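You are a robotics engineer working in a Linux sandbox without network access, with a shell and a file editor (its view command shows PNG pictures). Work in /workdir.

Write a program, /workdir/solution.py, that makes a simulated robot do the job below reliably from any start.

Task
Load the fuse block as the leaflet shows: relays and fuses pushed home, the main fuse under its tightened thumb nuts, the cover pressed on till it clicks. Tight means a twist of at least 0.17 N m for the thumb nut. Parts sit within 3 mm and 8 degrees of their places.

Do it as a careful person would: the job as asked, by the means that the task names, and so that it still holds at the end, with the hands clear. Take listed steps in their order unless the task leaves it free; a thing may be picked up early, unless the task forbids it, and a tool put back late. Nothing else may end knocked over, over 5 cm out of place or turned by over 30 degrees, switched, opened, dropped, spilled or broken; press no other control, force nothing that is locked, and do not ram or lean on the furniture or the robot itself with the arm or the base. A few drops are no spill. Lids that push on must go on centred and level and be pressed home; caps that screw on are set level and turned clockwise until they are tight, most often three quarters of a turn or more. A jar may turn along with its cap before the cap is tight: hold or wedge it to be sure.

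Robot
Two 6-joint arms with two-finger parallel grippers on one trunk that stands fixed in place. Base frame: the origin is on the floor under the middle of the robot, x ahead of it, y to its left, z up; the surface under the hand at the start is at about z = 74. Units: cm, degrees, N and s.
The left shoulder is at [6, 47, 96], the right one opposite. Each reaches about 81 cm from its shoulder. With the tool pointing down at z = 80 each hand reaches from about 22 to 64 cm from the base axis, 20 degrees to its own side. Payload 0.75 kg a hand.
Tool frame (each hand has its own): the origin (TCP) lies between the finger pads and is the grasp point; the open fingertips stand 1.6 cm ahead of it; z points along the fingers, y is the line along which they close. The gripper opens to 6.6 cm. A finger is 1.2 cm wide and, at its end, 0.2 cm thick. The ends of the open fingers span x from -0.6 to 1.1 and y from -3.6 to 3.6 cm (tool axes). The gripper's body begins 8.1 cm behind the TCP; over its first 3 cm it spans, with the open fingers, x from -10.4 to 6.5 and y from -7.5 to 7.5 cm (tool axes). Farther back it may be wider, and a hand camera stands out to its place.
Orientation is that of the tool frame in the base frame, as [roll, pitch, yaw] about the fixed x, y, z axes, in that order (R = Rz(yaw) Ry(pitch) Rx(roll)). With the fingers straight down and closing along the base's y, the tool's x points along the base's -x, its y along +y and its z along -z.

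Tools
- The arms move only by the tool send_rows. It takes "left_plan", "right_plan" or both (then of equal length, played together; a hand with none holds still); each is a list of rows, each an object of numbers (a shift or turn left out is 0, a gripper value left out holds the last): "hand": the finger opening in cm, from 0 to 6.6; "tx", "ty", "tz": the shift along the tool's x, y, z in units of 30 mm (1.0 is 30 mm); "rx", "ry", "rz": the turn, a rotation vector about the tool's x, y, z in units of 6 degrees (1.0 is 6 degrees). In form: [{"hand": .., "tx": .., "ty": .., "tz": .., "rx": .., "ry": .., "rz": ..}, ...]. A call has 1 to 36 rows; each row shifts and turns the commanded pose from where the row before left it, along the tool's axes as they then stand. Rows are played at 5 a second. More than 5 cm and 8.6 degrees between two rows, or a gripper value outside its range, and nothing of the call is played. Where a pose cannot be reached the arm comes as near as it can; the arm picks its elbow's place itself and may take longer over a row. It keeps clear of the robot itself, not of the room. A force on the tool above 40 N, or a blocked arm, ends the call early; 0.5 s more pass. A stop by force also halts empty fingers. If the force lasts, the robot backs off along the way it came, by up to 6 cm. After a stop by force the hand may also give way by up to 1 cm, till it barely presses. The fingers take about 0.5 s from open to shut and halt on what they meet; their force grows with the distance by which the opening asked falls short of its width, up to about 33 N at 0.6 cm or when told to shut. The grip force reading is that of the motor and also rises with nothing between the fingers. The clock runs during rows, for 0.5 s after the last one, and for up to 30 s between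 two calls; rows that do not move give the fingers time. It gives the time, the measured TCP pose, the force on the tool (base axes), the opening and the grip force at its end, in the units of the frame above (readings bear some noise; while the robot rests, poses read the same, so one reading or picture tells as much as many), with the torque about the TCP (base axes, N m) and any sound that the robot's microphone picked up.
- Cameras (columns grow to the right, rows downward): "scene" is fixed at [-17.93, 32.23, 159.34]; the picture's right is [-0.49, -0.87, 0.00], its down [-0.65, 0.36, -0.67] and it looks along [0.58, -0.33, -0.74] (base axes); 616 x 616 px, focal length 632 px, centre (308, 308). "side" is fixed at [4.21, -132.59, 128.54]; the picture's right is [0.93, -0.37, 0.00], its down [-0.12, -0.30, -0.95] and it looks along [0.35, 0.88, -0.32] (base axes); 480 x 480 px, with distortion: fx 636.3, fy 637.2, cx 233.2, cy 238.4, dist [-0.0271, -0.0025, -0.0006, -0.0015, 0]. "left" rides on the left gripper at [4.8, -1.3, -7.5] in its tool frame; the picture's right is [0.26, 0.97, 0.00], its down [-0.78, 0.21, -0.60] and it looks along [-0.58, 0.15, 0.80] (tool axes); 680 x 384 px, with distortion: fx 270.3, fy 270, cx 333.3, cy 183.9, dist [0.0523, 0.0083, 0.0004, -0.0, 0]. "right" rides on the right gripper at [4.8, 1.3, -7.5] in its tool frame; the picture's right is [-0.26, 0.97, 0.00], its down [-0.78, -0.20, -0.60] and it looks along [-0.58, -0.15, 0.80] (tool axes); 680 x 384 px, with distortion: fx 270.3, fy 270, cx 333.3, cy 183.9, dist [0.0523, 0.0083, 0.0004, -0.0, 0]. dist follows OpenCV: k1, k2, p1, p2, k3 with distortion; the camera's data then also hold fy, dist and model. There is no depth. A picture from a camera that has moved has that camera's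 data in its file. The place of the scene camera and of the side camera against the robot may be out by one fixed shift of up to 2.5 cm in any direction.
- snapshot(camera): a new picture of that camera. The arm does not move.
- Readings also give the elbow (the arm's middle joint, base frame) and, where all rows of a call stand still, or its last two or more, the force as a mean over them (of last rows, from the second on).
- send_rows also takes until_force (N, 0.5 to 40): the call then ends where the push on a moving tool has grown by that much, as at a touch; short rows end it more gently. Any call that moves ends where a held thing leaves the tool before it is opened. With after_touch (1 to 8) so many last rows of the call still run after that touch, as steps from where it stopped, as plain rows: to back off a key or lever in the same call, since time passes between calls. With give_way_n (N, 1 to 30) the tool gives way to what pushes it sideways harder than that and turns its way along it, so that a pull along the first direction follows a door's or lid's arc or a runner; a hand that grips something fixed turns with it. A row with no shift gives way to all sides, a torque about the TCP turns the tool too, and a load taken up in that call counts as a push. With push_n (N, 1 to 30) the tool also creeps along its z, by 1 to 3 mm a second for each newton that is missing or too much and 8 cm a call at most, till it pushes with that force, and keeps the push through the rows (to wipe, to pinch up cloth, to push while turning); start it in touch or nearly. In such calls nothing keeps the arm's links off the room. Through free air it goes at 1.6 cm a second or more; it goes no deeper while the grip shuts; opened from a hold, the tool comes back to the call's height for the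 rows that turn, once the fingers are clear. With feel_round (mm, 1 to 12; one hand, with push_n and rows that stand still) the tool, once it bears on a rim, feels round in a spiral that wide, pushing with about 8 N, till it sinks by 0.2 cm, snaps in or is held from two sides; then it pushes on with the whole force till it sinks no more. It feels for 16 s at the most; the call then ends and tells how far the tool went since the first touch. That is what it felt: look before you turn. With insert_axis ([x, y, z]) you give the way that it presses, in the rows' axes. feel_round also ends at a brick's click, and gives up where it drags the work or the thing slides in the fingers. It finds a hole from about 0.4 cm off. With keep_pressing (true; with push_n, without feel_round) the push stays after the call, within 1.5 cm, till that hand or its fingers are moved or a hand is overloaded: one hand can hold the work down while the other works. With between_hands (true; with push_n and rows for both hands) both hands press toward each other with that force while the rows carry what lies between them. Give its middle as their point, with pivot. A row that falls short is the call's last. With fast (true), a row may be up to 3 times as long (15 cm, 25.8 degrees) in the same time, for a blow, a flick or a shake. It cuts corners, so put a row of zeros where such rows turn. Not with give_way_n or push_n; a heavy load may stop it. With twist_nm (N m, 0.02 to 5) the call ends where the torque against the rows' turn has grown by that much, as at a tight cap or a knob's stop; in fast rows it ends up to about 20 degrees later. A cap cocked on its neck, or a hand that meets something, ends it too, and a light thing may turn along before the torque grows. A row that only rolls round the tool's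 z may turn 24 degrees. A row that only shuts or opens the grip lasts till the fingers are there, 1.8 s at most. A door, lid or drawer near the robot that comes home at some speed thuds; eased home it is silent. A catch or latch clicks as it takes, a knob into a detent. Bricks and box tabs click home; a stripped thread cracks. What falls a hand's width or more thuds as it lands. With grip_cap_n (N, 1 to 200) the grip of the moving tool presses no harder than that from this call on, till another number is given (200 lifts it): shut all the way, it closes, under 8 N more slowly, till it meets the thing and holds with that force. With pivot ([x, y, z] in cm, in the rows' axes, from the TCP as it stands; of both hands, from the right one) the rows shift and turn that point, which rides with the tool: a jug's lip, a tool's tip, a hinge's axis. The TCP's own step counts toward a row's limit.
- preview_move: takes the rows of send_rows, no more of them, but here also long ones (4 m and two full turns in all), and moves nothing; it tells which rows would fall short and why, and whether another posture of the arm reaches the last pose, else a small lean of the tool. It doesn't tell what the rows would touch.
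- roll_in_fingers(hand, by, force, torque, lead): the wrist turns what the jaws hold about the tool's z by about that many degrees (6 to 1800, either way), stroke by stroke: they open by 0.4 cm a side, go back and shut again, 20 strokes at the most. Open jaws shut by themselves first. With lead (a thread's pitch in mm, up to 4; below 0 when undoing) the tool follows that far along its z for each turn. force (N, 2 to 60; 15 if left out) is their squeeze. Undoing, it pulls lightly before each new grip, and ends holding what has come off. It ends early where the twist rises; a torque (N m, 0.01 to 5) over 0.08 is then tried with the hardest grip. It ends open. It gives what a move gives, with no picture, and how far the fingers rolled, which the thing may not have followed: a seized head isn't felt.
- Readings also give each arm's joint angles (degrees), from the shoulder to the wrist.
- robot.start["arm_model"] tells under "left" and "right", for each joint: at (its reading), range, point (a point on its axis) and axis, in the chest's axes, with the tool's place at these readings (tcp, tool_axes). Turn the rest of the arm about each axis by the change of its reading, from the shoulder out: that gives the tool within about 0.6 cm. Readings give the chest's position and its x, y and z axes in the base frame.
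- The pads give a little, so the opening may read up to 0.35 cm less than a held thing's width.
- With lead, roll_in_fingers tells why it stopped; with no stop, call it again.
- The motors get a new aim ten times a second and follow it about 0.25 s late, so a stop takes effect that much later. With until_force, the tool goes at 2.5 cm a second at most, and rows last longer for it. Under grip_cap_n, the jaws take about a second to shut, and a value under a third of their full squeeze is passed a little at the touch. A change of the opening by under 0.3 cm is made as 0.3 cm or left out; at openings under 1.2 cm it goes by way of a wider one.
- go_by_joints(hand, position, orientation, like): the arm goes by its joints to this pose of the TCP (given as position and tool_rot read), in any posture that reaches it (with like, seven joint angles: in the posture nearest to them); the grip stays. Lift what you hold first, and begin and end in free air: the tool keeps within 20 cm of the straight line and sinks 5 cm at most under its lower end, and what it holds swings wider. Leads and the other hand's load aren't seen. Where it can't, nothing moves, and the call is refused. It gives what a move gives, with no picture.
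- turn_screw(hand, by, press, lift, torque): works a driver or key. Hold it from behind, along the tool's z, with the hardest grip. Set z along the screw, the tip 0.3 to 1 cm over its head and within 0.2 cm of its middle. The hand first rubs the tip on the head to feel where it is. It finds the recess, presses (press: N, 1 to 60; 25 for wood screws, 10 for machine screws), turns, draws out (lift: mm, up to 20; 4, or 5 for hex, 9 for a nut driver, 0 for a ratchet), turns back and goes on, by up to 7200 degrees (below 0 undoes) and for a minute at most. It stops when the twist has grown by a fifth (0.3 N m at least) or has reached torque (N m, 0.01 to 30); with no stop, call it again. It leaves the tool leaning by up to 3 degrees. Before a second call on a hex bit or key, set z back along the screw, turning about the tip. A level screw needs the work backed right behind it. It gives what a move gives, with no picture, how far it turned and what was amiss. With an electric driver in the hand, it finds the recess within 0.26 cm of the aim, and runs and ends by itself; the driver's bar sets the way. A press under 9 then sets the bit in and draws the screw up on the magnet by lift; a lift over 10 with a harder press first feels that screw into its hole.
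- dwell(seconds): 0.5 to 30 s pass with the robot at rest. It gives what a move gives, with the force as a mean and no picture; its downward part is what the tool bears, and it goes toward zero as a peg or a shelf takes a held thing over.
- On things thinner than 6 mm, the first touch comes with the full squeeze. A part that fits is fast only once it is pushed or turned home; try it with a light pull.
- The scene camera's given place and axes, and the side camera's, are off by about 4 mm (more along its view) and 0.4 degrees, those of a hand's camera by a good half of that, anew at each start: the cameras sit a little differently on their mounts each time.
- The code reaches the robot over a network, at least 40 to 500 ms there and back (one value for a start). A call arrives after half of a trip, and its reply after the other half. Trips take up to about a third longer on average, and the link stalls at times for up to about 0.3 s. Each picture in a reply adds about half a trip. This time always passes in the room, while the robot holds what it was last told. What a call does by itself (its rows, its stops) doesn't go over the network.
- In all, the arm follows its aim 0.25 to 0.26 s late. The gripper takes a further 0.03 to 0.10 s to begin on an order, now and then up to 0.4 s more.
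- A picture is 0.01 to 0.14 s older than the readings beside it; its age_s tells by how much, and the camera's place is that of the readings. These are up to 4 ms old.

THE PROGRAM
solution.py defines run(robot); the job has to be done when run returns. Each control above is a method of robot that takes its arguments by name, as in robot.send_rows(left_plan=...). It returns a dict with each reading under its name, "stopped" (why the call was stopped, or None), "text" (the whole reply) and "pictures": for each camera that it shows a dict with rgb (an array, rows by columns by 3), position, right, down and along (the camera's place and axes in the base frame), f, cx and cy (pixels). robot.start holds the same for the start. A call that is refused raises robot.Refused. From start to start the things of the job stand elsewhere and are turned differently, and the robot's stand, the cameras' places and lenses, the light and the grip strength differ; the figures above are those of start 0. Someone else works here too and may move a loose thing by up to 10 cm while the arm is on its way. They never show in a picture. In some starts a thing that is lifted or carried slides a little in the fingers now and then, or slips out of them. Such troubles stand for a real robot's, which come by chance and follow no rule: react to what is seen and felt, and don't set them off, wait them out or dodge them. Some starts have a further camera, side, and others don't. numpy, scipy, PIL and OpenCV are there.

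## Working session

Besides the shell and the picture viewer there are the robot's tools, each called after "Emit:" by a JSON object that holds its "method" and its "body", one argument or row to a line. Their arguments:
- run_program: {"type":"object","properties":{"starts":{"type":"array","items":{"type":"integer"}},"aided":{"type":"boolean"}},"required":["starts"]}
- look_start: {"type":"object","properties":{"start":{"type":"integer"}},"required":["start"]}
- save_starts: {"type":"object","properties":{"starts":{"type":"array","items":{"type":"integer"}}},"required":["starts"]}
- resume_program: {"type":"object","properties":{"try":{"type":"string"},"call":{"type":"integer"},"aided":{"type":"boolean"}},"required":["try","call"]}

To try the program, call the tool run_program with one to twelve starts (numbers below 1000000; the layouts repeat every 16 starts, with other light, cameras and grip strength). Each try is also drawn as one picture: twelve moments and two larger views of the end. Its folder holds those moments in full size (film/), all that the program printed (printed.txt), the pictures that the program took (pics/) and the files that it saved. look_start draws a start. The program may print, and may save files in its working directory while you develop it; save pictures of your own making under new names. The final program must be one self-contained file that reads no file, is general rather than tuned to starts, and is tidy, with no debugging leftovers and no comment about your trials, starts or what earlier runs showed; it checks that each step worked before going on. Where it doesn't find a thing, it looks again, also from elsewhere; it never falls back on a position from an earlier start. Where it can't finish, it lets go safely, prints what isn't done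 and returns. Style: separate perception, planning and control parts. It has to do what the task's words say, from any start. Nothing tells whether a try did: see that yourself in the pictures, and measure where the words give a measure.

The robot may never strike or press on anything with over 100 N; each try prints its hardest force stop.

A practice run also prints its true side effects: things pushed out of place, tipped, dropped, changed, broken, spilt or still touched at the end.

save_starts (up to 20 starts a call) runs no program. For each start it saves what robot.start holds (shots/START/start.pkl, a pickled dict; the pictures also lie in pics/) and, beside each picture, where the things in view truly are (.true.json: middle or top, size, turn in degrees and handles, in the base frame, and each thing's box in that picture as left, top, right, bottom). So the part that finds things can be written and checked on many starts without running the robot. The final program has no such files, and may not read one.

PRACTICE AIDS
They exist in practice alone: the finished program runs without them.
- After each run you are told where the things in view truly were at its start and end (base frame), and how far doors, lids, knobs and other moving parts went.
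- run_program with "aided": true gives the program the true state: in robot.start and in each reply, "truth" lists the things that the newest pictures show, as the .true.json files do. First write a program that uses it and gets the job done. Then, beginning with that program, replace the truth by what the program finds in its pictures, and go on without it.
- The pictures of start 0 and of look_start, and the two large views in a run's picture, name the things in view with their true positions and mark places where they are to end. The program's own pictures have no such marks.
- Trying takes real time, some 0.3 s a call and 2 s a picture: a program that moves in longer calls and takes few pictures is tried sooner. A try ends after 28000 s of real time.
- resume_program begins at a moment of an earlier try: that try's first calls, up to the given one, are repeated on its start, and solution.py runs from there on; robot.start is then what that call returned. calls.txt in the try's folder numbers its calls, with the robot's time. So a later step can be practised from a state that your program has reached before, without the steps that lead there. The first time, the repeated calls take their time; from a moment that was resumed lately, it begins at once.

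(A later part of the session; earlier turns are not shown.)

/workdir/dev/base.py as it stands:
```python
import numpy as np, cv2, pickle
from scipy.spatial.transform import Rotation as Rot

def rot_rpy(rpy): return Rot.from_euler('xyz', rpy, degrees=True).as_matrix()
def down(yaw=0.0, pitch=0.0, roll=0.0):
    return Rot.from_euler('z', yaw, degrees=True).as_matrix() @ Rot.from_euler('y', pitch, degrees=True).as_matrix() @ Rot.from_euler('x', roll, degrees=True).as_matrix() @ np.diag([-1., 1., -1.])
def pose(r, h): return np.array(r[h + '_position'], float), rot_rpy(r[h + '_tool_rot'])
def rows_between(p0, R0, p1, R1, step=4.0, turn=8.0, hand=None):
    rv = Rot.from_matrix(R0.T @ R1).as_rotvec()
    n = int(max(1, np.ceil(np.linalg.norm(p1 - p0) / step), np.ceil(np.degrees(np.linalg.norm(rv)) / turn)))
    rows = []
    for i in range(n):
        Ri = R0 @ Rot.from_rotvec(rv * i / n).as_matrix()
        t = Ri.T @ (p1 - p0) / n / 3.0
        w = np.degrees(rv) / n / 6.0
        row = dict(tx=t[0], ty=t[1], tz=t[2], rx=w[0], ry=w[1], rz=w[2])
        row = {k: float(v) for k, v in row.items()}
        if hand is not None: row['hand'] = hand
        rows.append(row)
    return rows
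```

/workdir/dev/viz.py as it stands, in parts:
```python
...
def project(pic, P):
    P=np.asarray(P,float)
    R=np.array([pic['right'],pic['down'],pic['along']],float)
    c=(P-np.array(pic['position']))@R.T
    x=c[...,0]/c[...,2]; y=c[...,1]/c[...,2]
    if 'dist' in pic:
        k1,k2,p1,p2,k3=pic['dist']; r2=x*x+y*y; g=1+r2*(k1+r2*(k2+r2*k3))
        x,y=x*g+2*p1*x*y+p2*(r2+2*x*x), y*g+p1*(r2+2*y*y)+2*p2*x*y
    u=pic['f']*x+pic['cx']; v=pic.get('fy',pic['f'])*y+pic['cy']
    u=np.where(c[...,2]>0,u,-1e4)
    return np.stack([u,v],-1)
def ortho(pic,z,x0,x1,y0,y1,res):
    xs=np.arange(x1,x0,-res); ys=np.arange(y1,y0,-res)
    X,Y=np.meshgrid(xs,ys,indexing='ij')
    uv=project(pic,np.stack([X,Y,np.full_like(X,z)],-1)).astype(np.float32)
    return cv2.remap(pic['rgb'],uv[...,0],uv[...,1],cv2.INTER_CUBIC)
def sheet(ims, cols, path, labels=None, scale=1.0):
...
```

View /tmp/a.png

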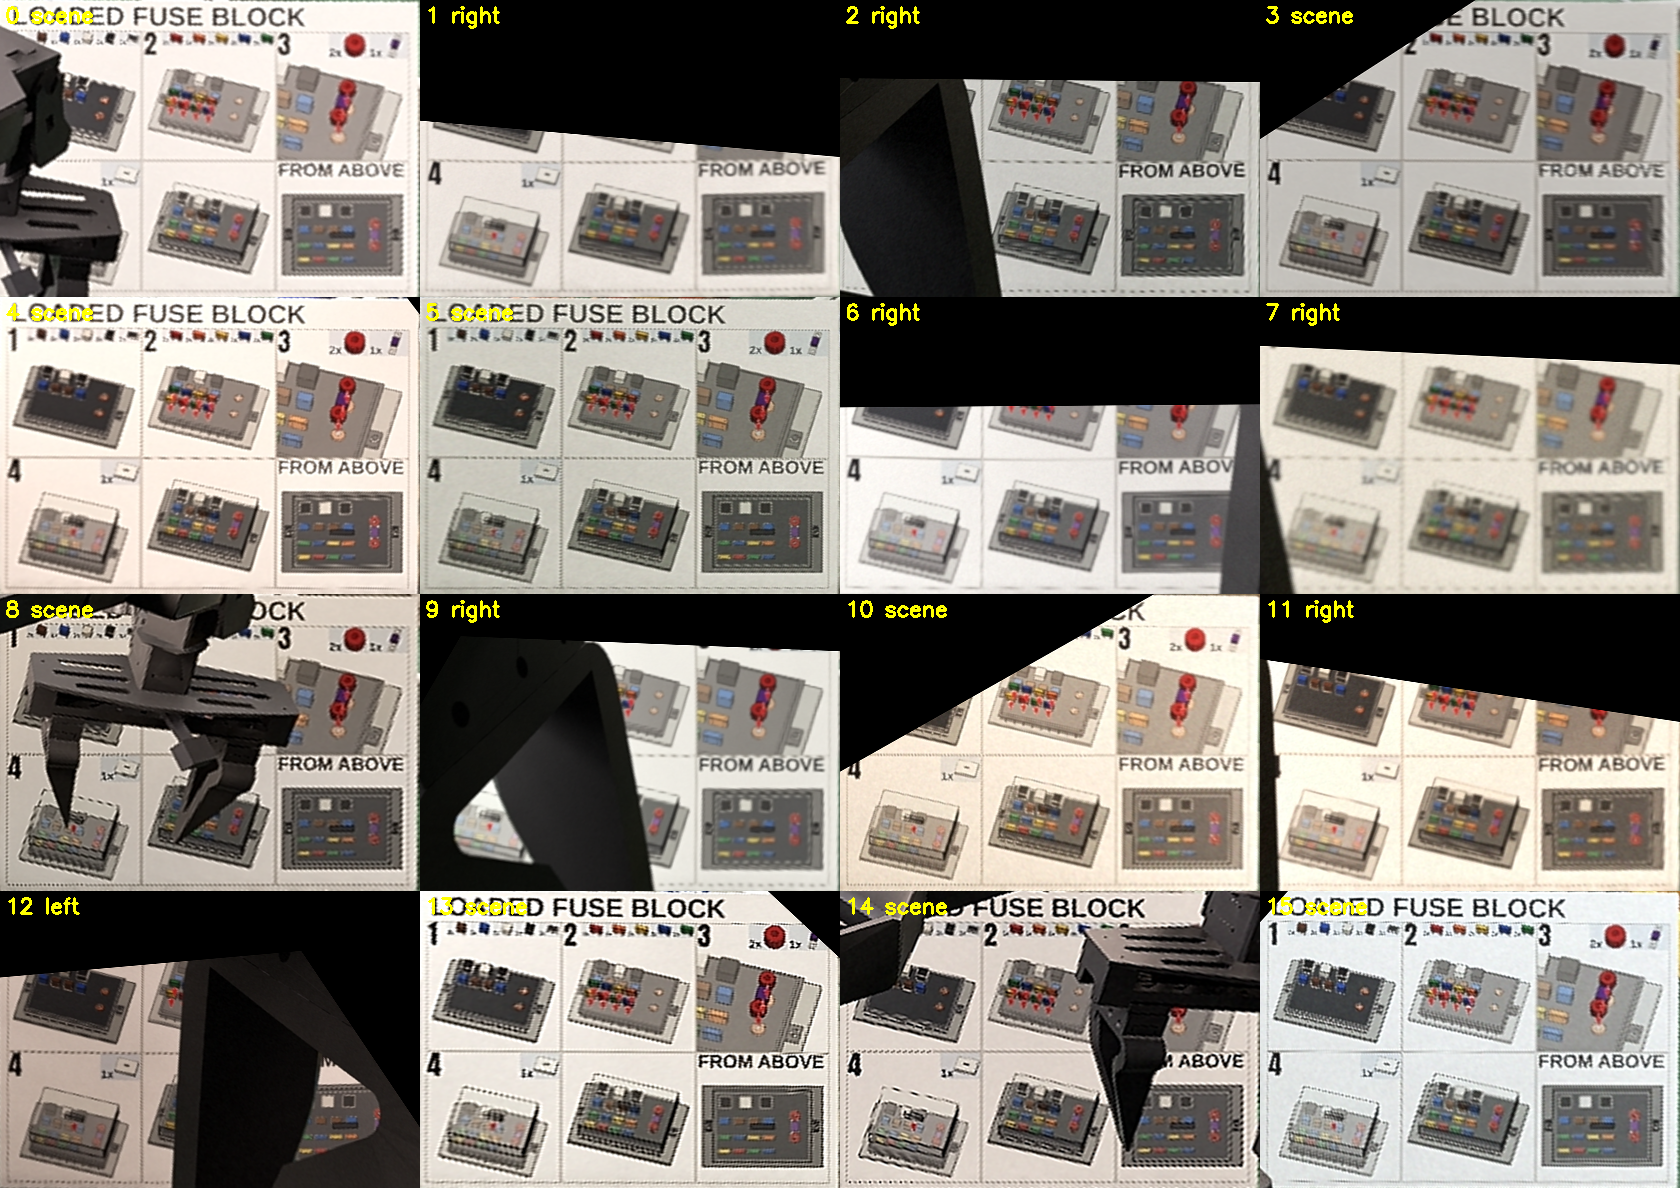

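View /tmp/b.png

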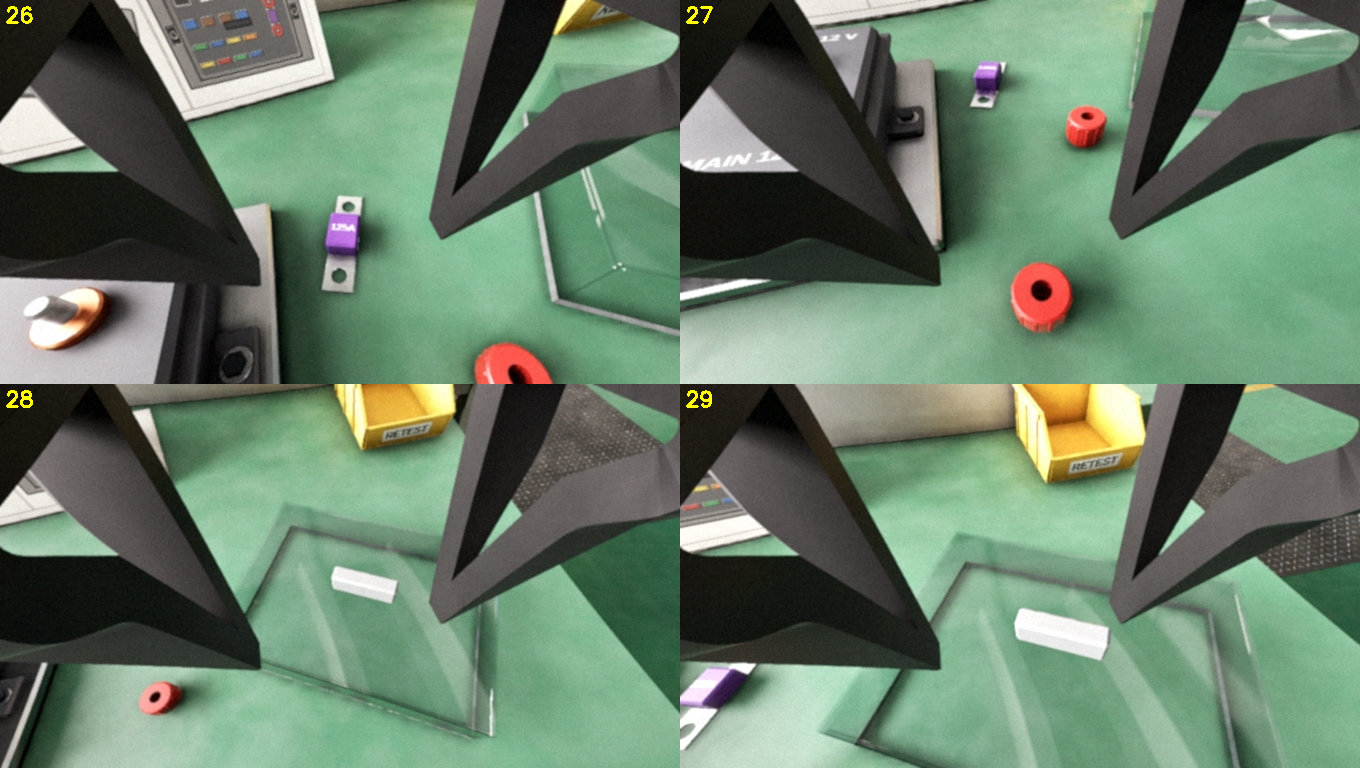

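View /tmp/c.png

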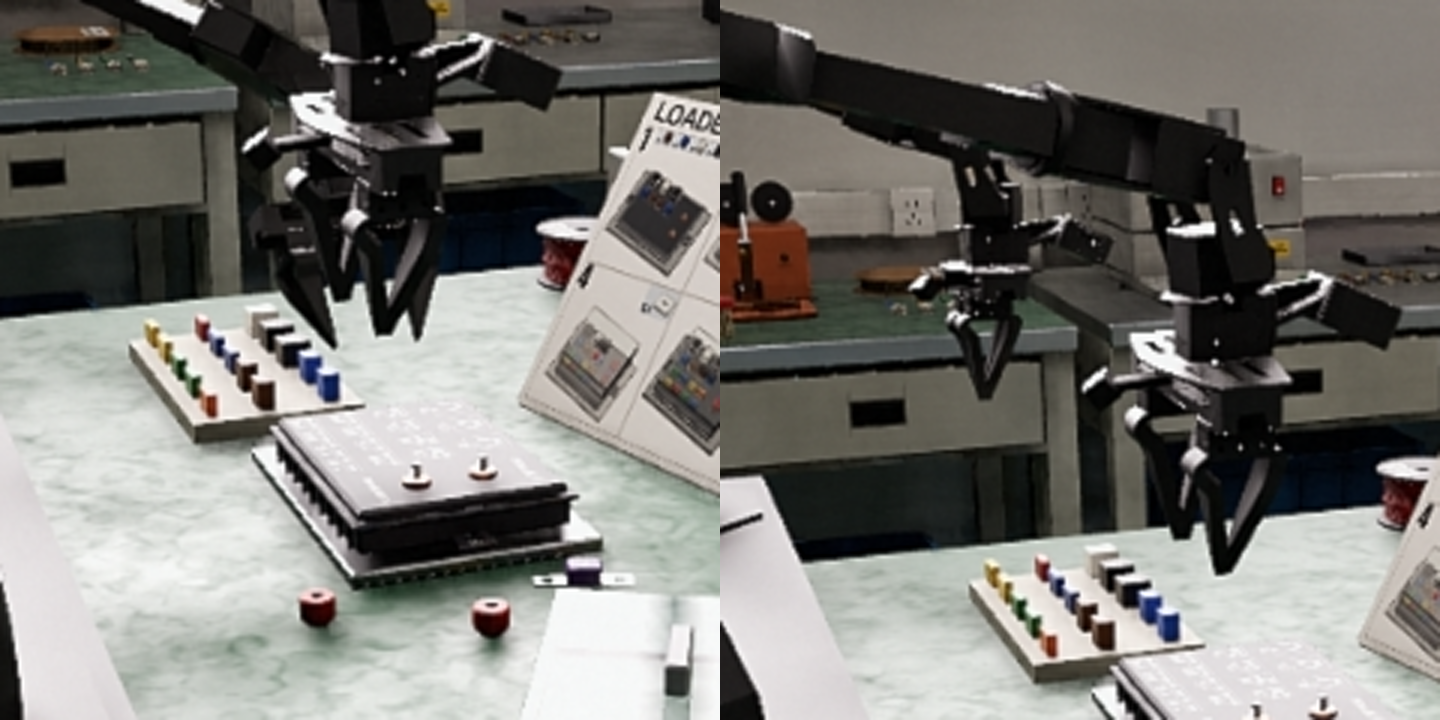

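```bash
cd /workdir; python3 -c "
import sys; sys.path.insert(0,'dev')
from viz import *
L=pickle.load(open('runs/004_start0/log.pkl','rb'))
res=0.035
ims=[]
for i in (9,13,14,25):
    im=ortho(L[i]['pic'],78,37,57,-17,9,res).copy()
    px=lambda x,y:(int((9-y)/res),int((57-x)/res))
    for x in range(38,57,2): cv2.line(im,px(x,9),px(x,8.5),(255,255,0)); cv2.putText(im,str(x),px(x,8.5),0,0.4,(255,255,0))
    for y in range(-16,9,2): cv2.line(im,px(37,y),px(37.5,y),(255,255,0)); cv2.putText(im,str(y),px(37.5,y),0,0.4,(255,255,0))
    ims.append(im)
sheet(ims,2,'/tmp/a.png')
"
```

```text
(no output)
```

View /tmp/a.png

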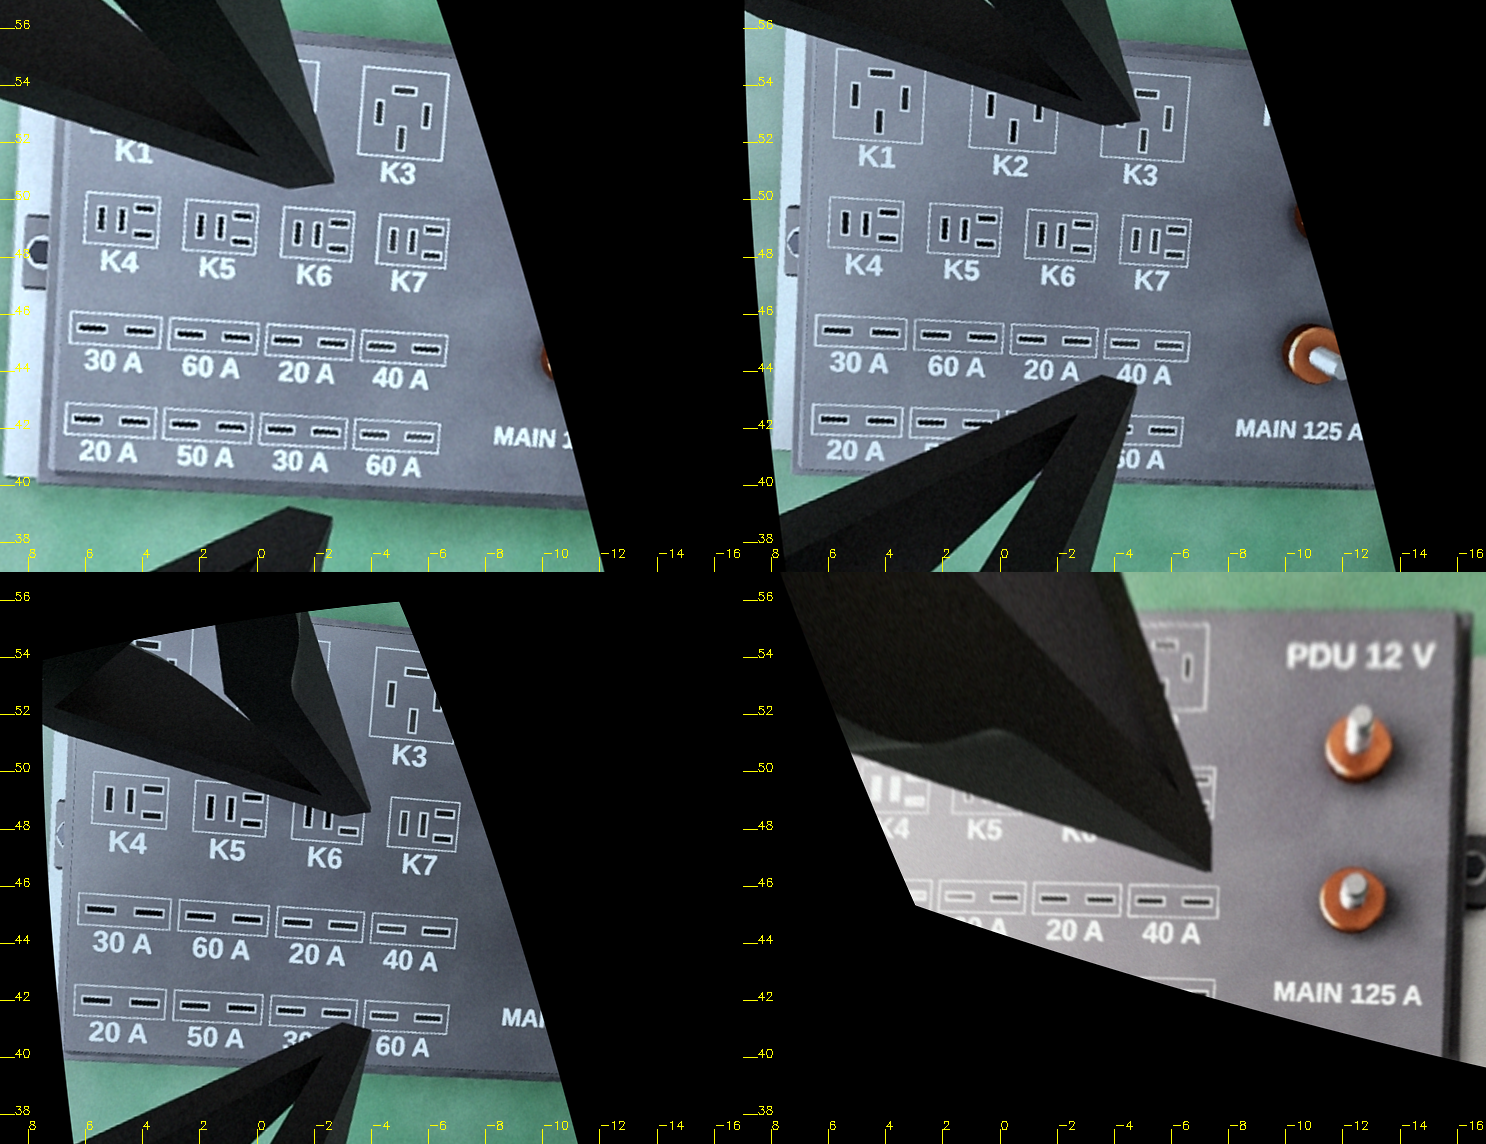

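```bash
cd /workdir; cat > dev/mosaic.py <<'EOF'
import sys; sys.path.insert(0,'dev')
from viz import *
cams=pickle.load(open('/tmp/cams.pkl','rb'))
res=0.0125
acc=0;W=0
for c in cams:
    im=ortho(c,78,47.8-8.5,47.8+8.5,-4-7,-4+12,res).astype(np.float32).mean(2)
    c2=dict(c); g=cv2.GaussianBlur(c['rgb'].astype(np.float32).mean(2),(0,0),2)
    m=cv2.morphologyEx((g<72).astype(np.uint8),cv2.MORPH_OPEN,np.ones((5,5))); m=cv2.dilate(m,np.ones((9,9)))
    m[:2]=1;m[-2:]=1;m[:,:2]=1;m[:,-2:]=1
    c2['rgb']=(1-m).astype(np.float32)
    w=np.clip(ortho(c2,78,47.8-8.5,47.8+8.5,-4-7,-4+12,res),0,1)*(10/(c['position'][2]-78))**4
    acc=acc+im*w; W=W+w
im=acc/np.maximum(W,1e-6)
np.save('/tmp/mosaic.npy',im)
im=np.repeat(im.astype(np.uint8)[...,None],3,2)
px=lambda x,y:(int(round((12-y)/res)),int(round((8.5-x)/res)))
for x in range(-8,9,1): cv2.line(im,px(x,12),px(x,11.7),(0,255,255)); cv2.putText(im,str(x),px(x,11.7),0,0.5,(0,255,255))
for y in range(-6,12,1): cv2.line(im,px(-8.5,y),px(-8.2,y),(0,255,255)); cv2.putText(im,str(y),px(-8.2,y),0,0.5,(0,255,255))
cv2.imwrite('/tmp/a.png',im)
EOF
python3 dev/mosaic.py; python3 -c "import mujoco; print(mujoco.__version__)"; python3 -c "import matplotlib" ; python3 -c "import numba"; python3 -c "import torch"; which gcc cc
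```

```text
3.10.0Traceback (most recent call last):
  File "<string>", line 1, in <module>
    import matplotlib
ModuleNotFoundError: No module named 'matplotlib'
Traceback (most recent call last):
  File "<string>", line 1, in <module>
    import numba
ModuleNotFoundError: No module named 'numba'
Traceback (most recent call last):
  File "<string>", line 1, in <module>
    import torch
ModuleNotFoundError: No module named 'torch'
which: no gcc in (/usr/local/sbin:/usr/local/bin:/usr/sbin:/usr/bin:/sbin:/bin)
which: no cc in (/usr/local/sbin:/usr/local/bin:/usr/sbin:/usr/bin:/sbin:/bin)
```

View /tmp/a.png

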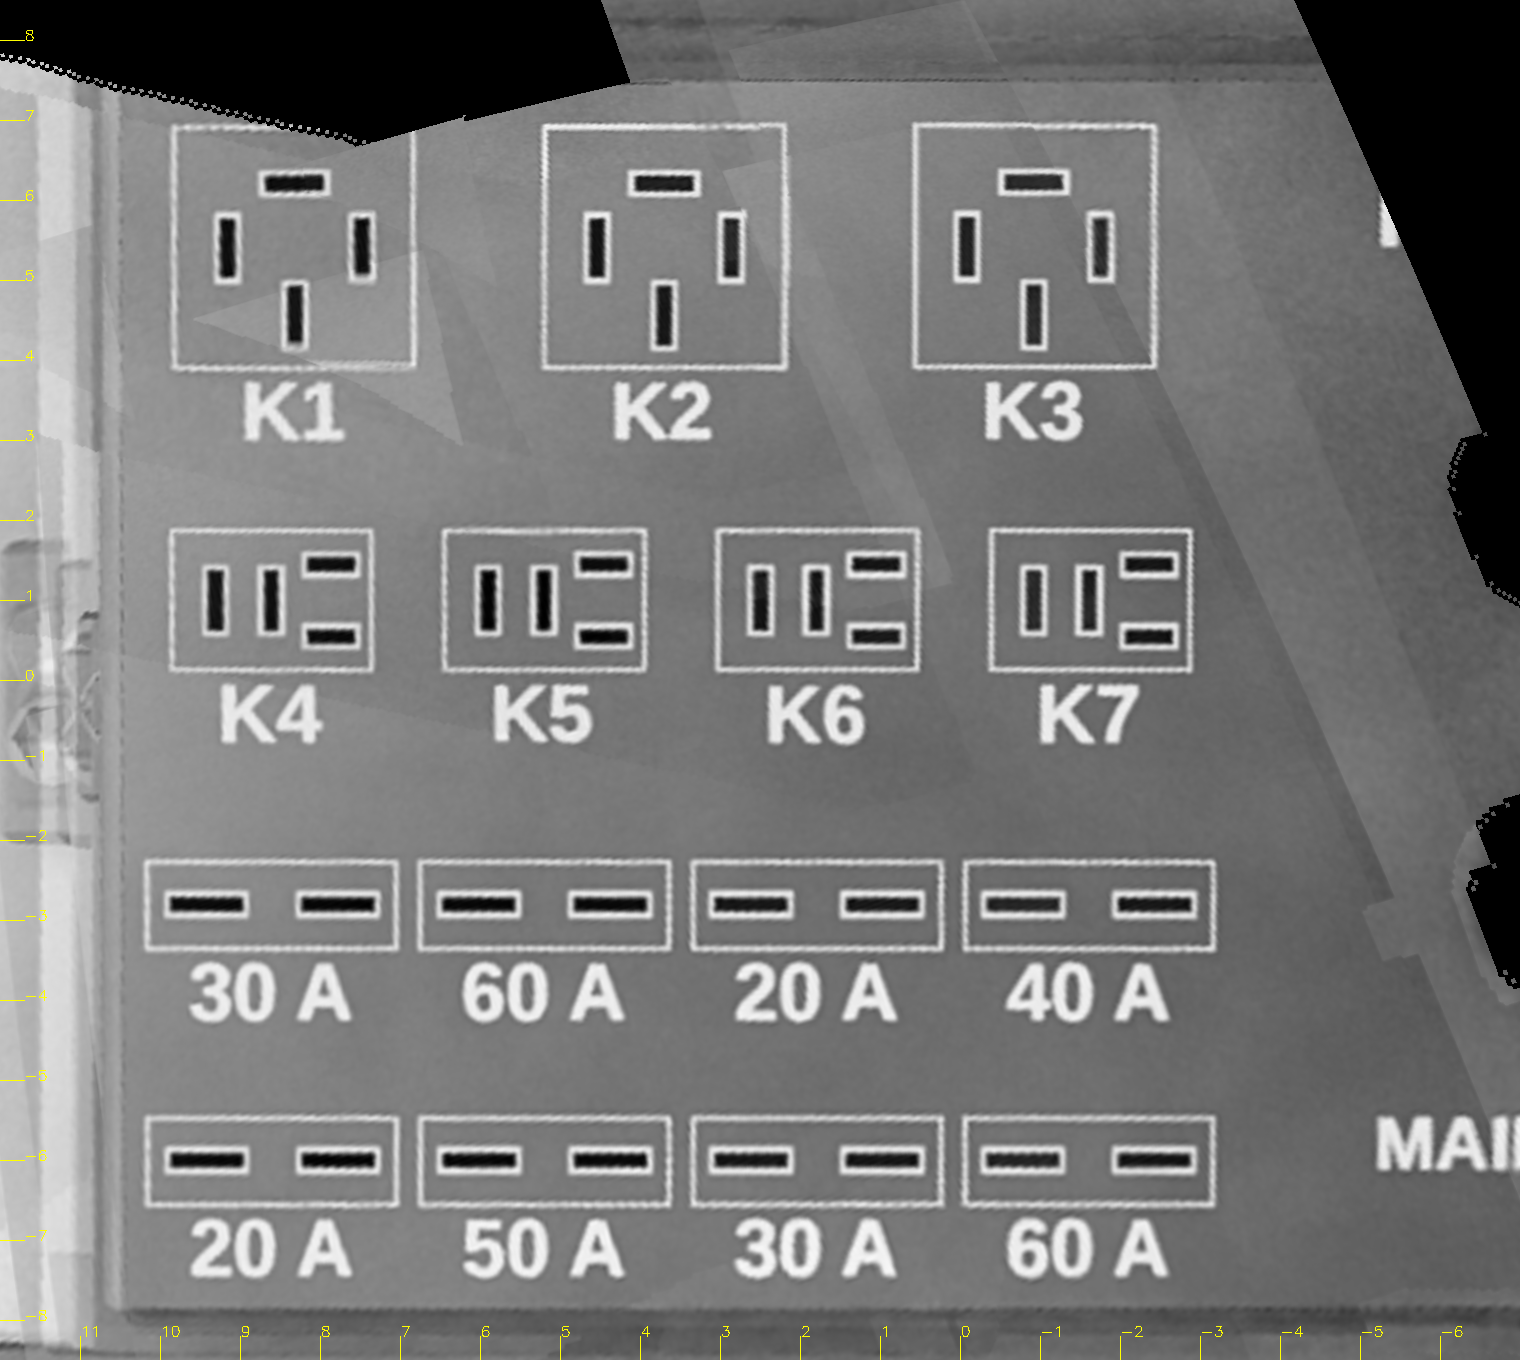

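```bash
cd /workdir; cat dev/base.py dev/kin.py > solution.py; cat >> solution.py <<'EOF'
def run(robot):
    log = []; moves = []
    st = {'r': robot.start}
    cmd = {}
    def sync(h, p, R):
        r = robot.go_by_joints(hand=h, position=list(map(float,p)), orientation=list(map(float,Rot.from_matrix(R).as_euler('xyz', degrees=True))))
        st['r'] = r; cmd[h] = (np.array(p,float), R)
        moves.append(dict(h=h, p=cmd[h][0], R=R, r={k:v for k,v in r.items() if k!='truth'}))
    def go(h, p, R, **k):
        p0, R0 = cmd[h]
        rows = rows_between(p0, R0, np.array(p, float), R, hand=k.get('hand')) + [{}]*2
        r = robot.send_rows(**{h + '_plan': rows})
        st['r'] = r; cmd[h] = (np.array(p,float), R)
        moves.append(dict(h=h, p=cmd[h][0], R=R, r={k:v for k,v in r.items() if k!='truth'}))
        print('GO', h, p, '->', r[h+'_position'], r[h+'_tool_rot'], r[h+'_force'], r['clock'], r['stopped'], [ (k,v) for k,v in r.items() if 'reach' in k])
        return r
    def snap(c):
        r = robot.snapshot(camera=c)
        log.append(dict(r=st['r'], cam=c, pic=r['pictures'][c], truth=r.get('truth')))
        return r
    sync('right', [28, -42, 102], down(0))
    sync('left', [28, 42, 102], down(0)); snap('scene')
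    go('left', [38, 30, 100], down(0,20)); snap('left')
    go('left', [45, 28, 96], down(90,30)); snap('left')
    go('left', [45, 30, 86], down(90,30)); snap('left')
    go('left', [45, 0, 90], down(90,35)); snap('left')
    go('left', [45, -2, 84], down(90,35)); snap('left')
    go('left', [40, 10, 95], down(90,20))
    go('left', [30, 35, 100], down(0,0))
    go('right', [35, -38, 100], down(0,20)); snap('right')
    go('right', [35, -20, 95], down(0,15)); snap('right')
    go('right', [45, -14, 92], down(-90,30)); snap('right')
    go('right', [46, -10, 85], down(-90,30)); snap('right')
    go('right', [42, -12, 86], down(0,0)); snap('right')
    go('right', [40, -30, 95], down(0,0))
    pickle.dump(dict(log=log, moves=moves), open('log.pkl', 'wb'))
EOF
```

```text
(no output)
```

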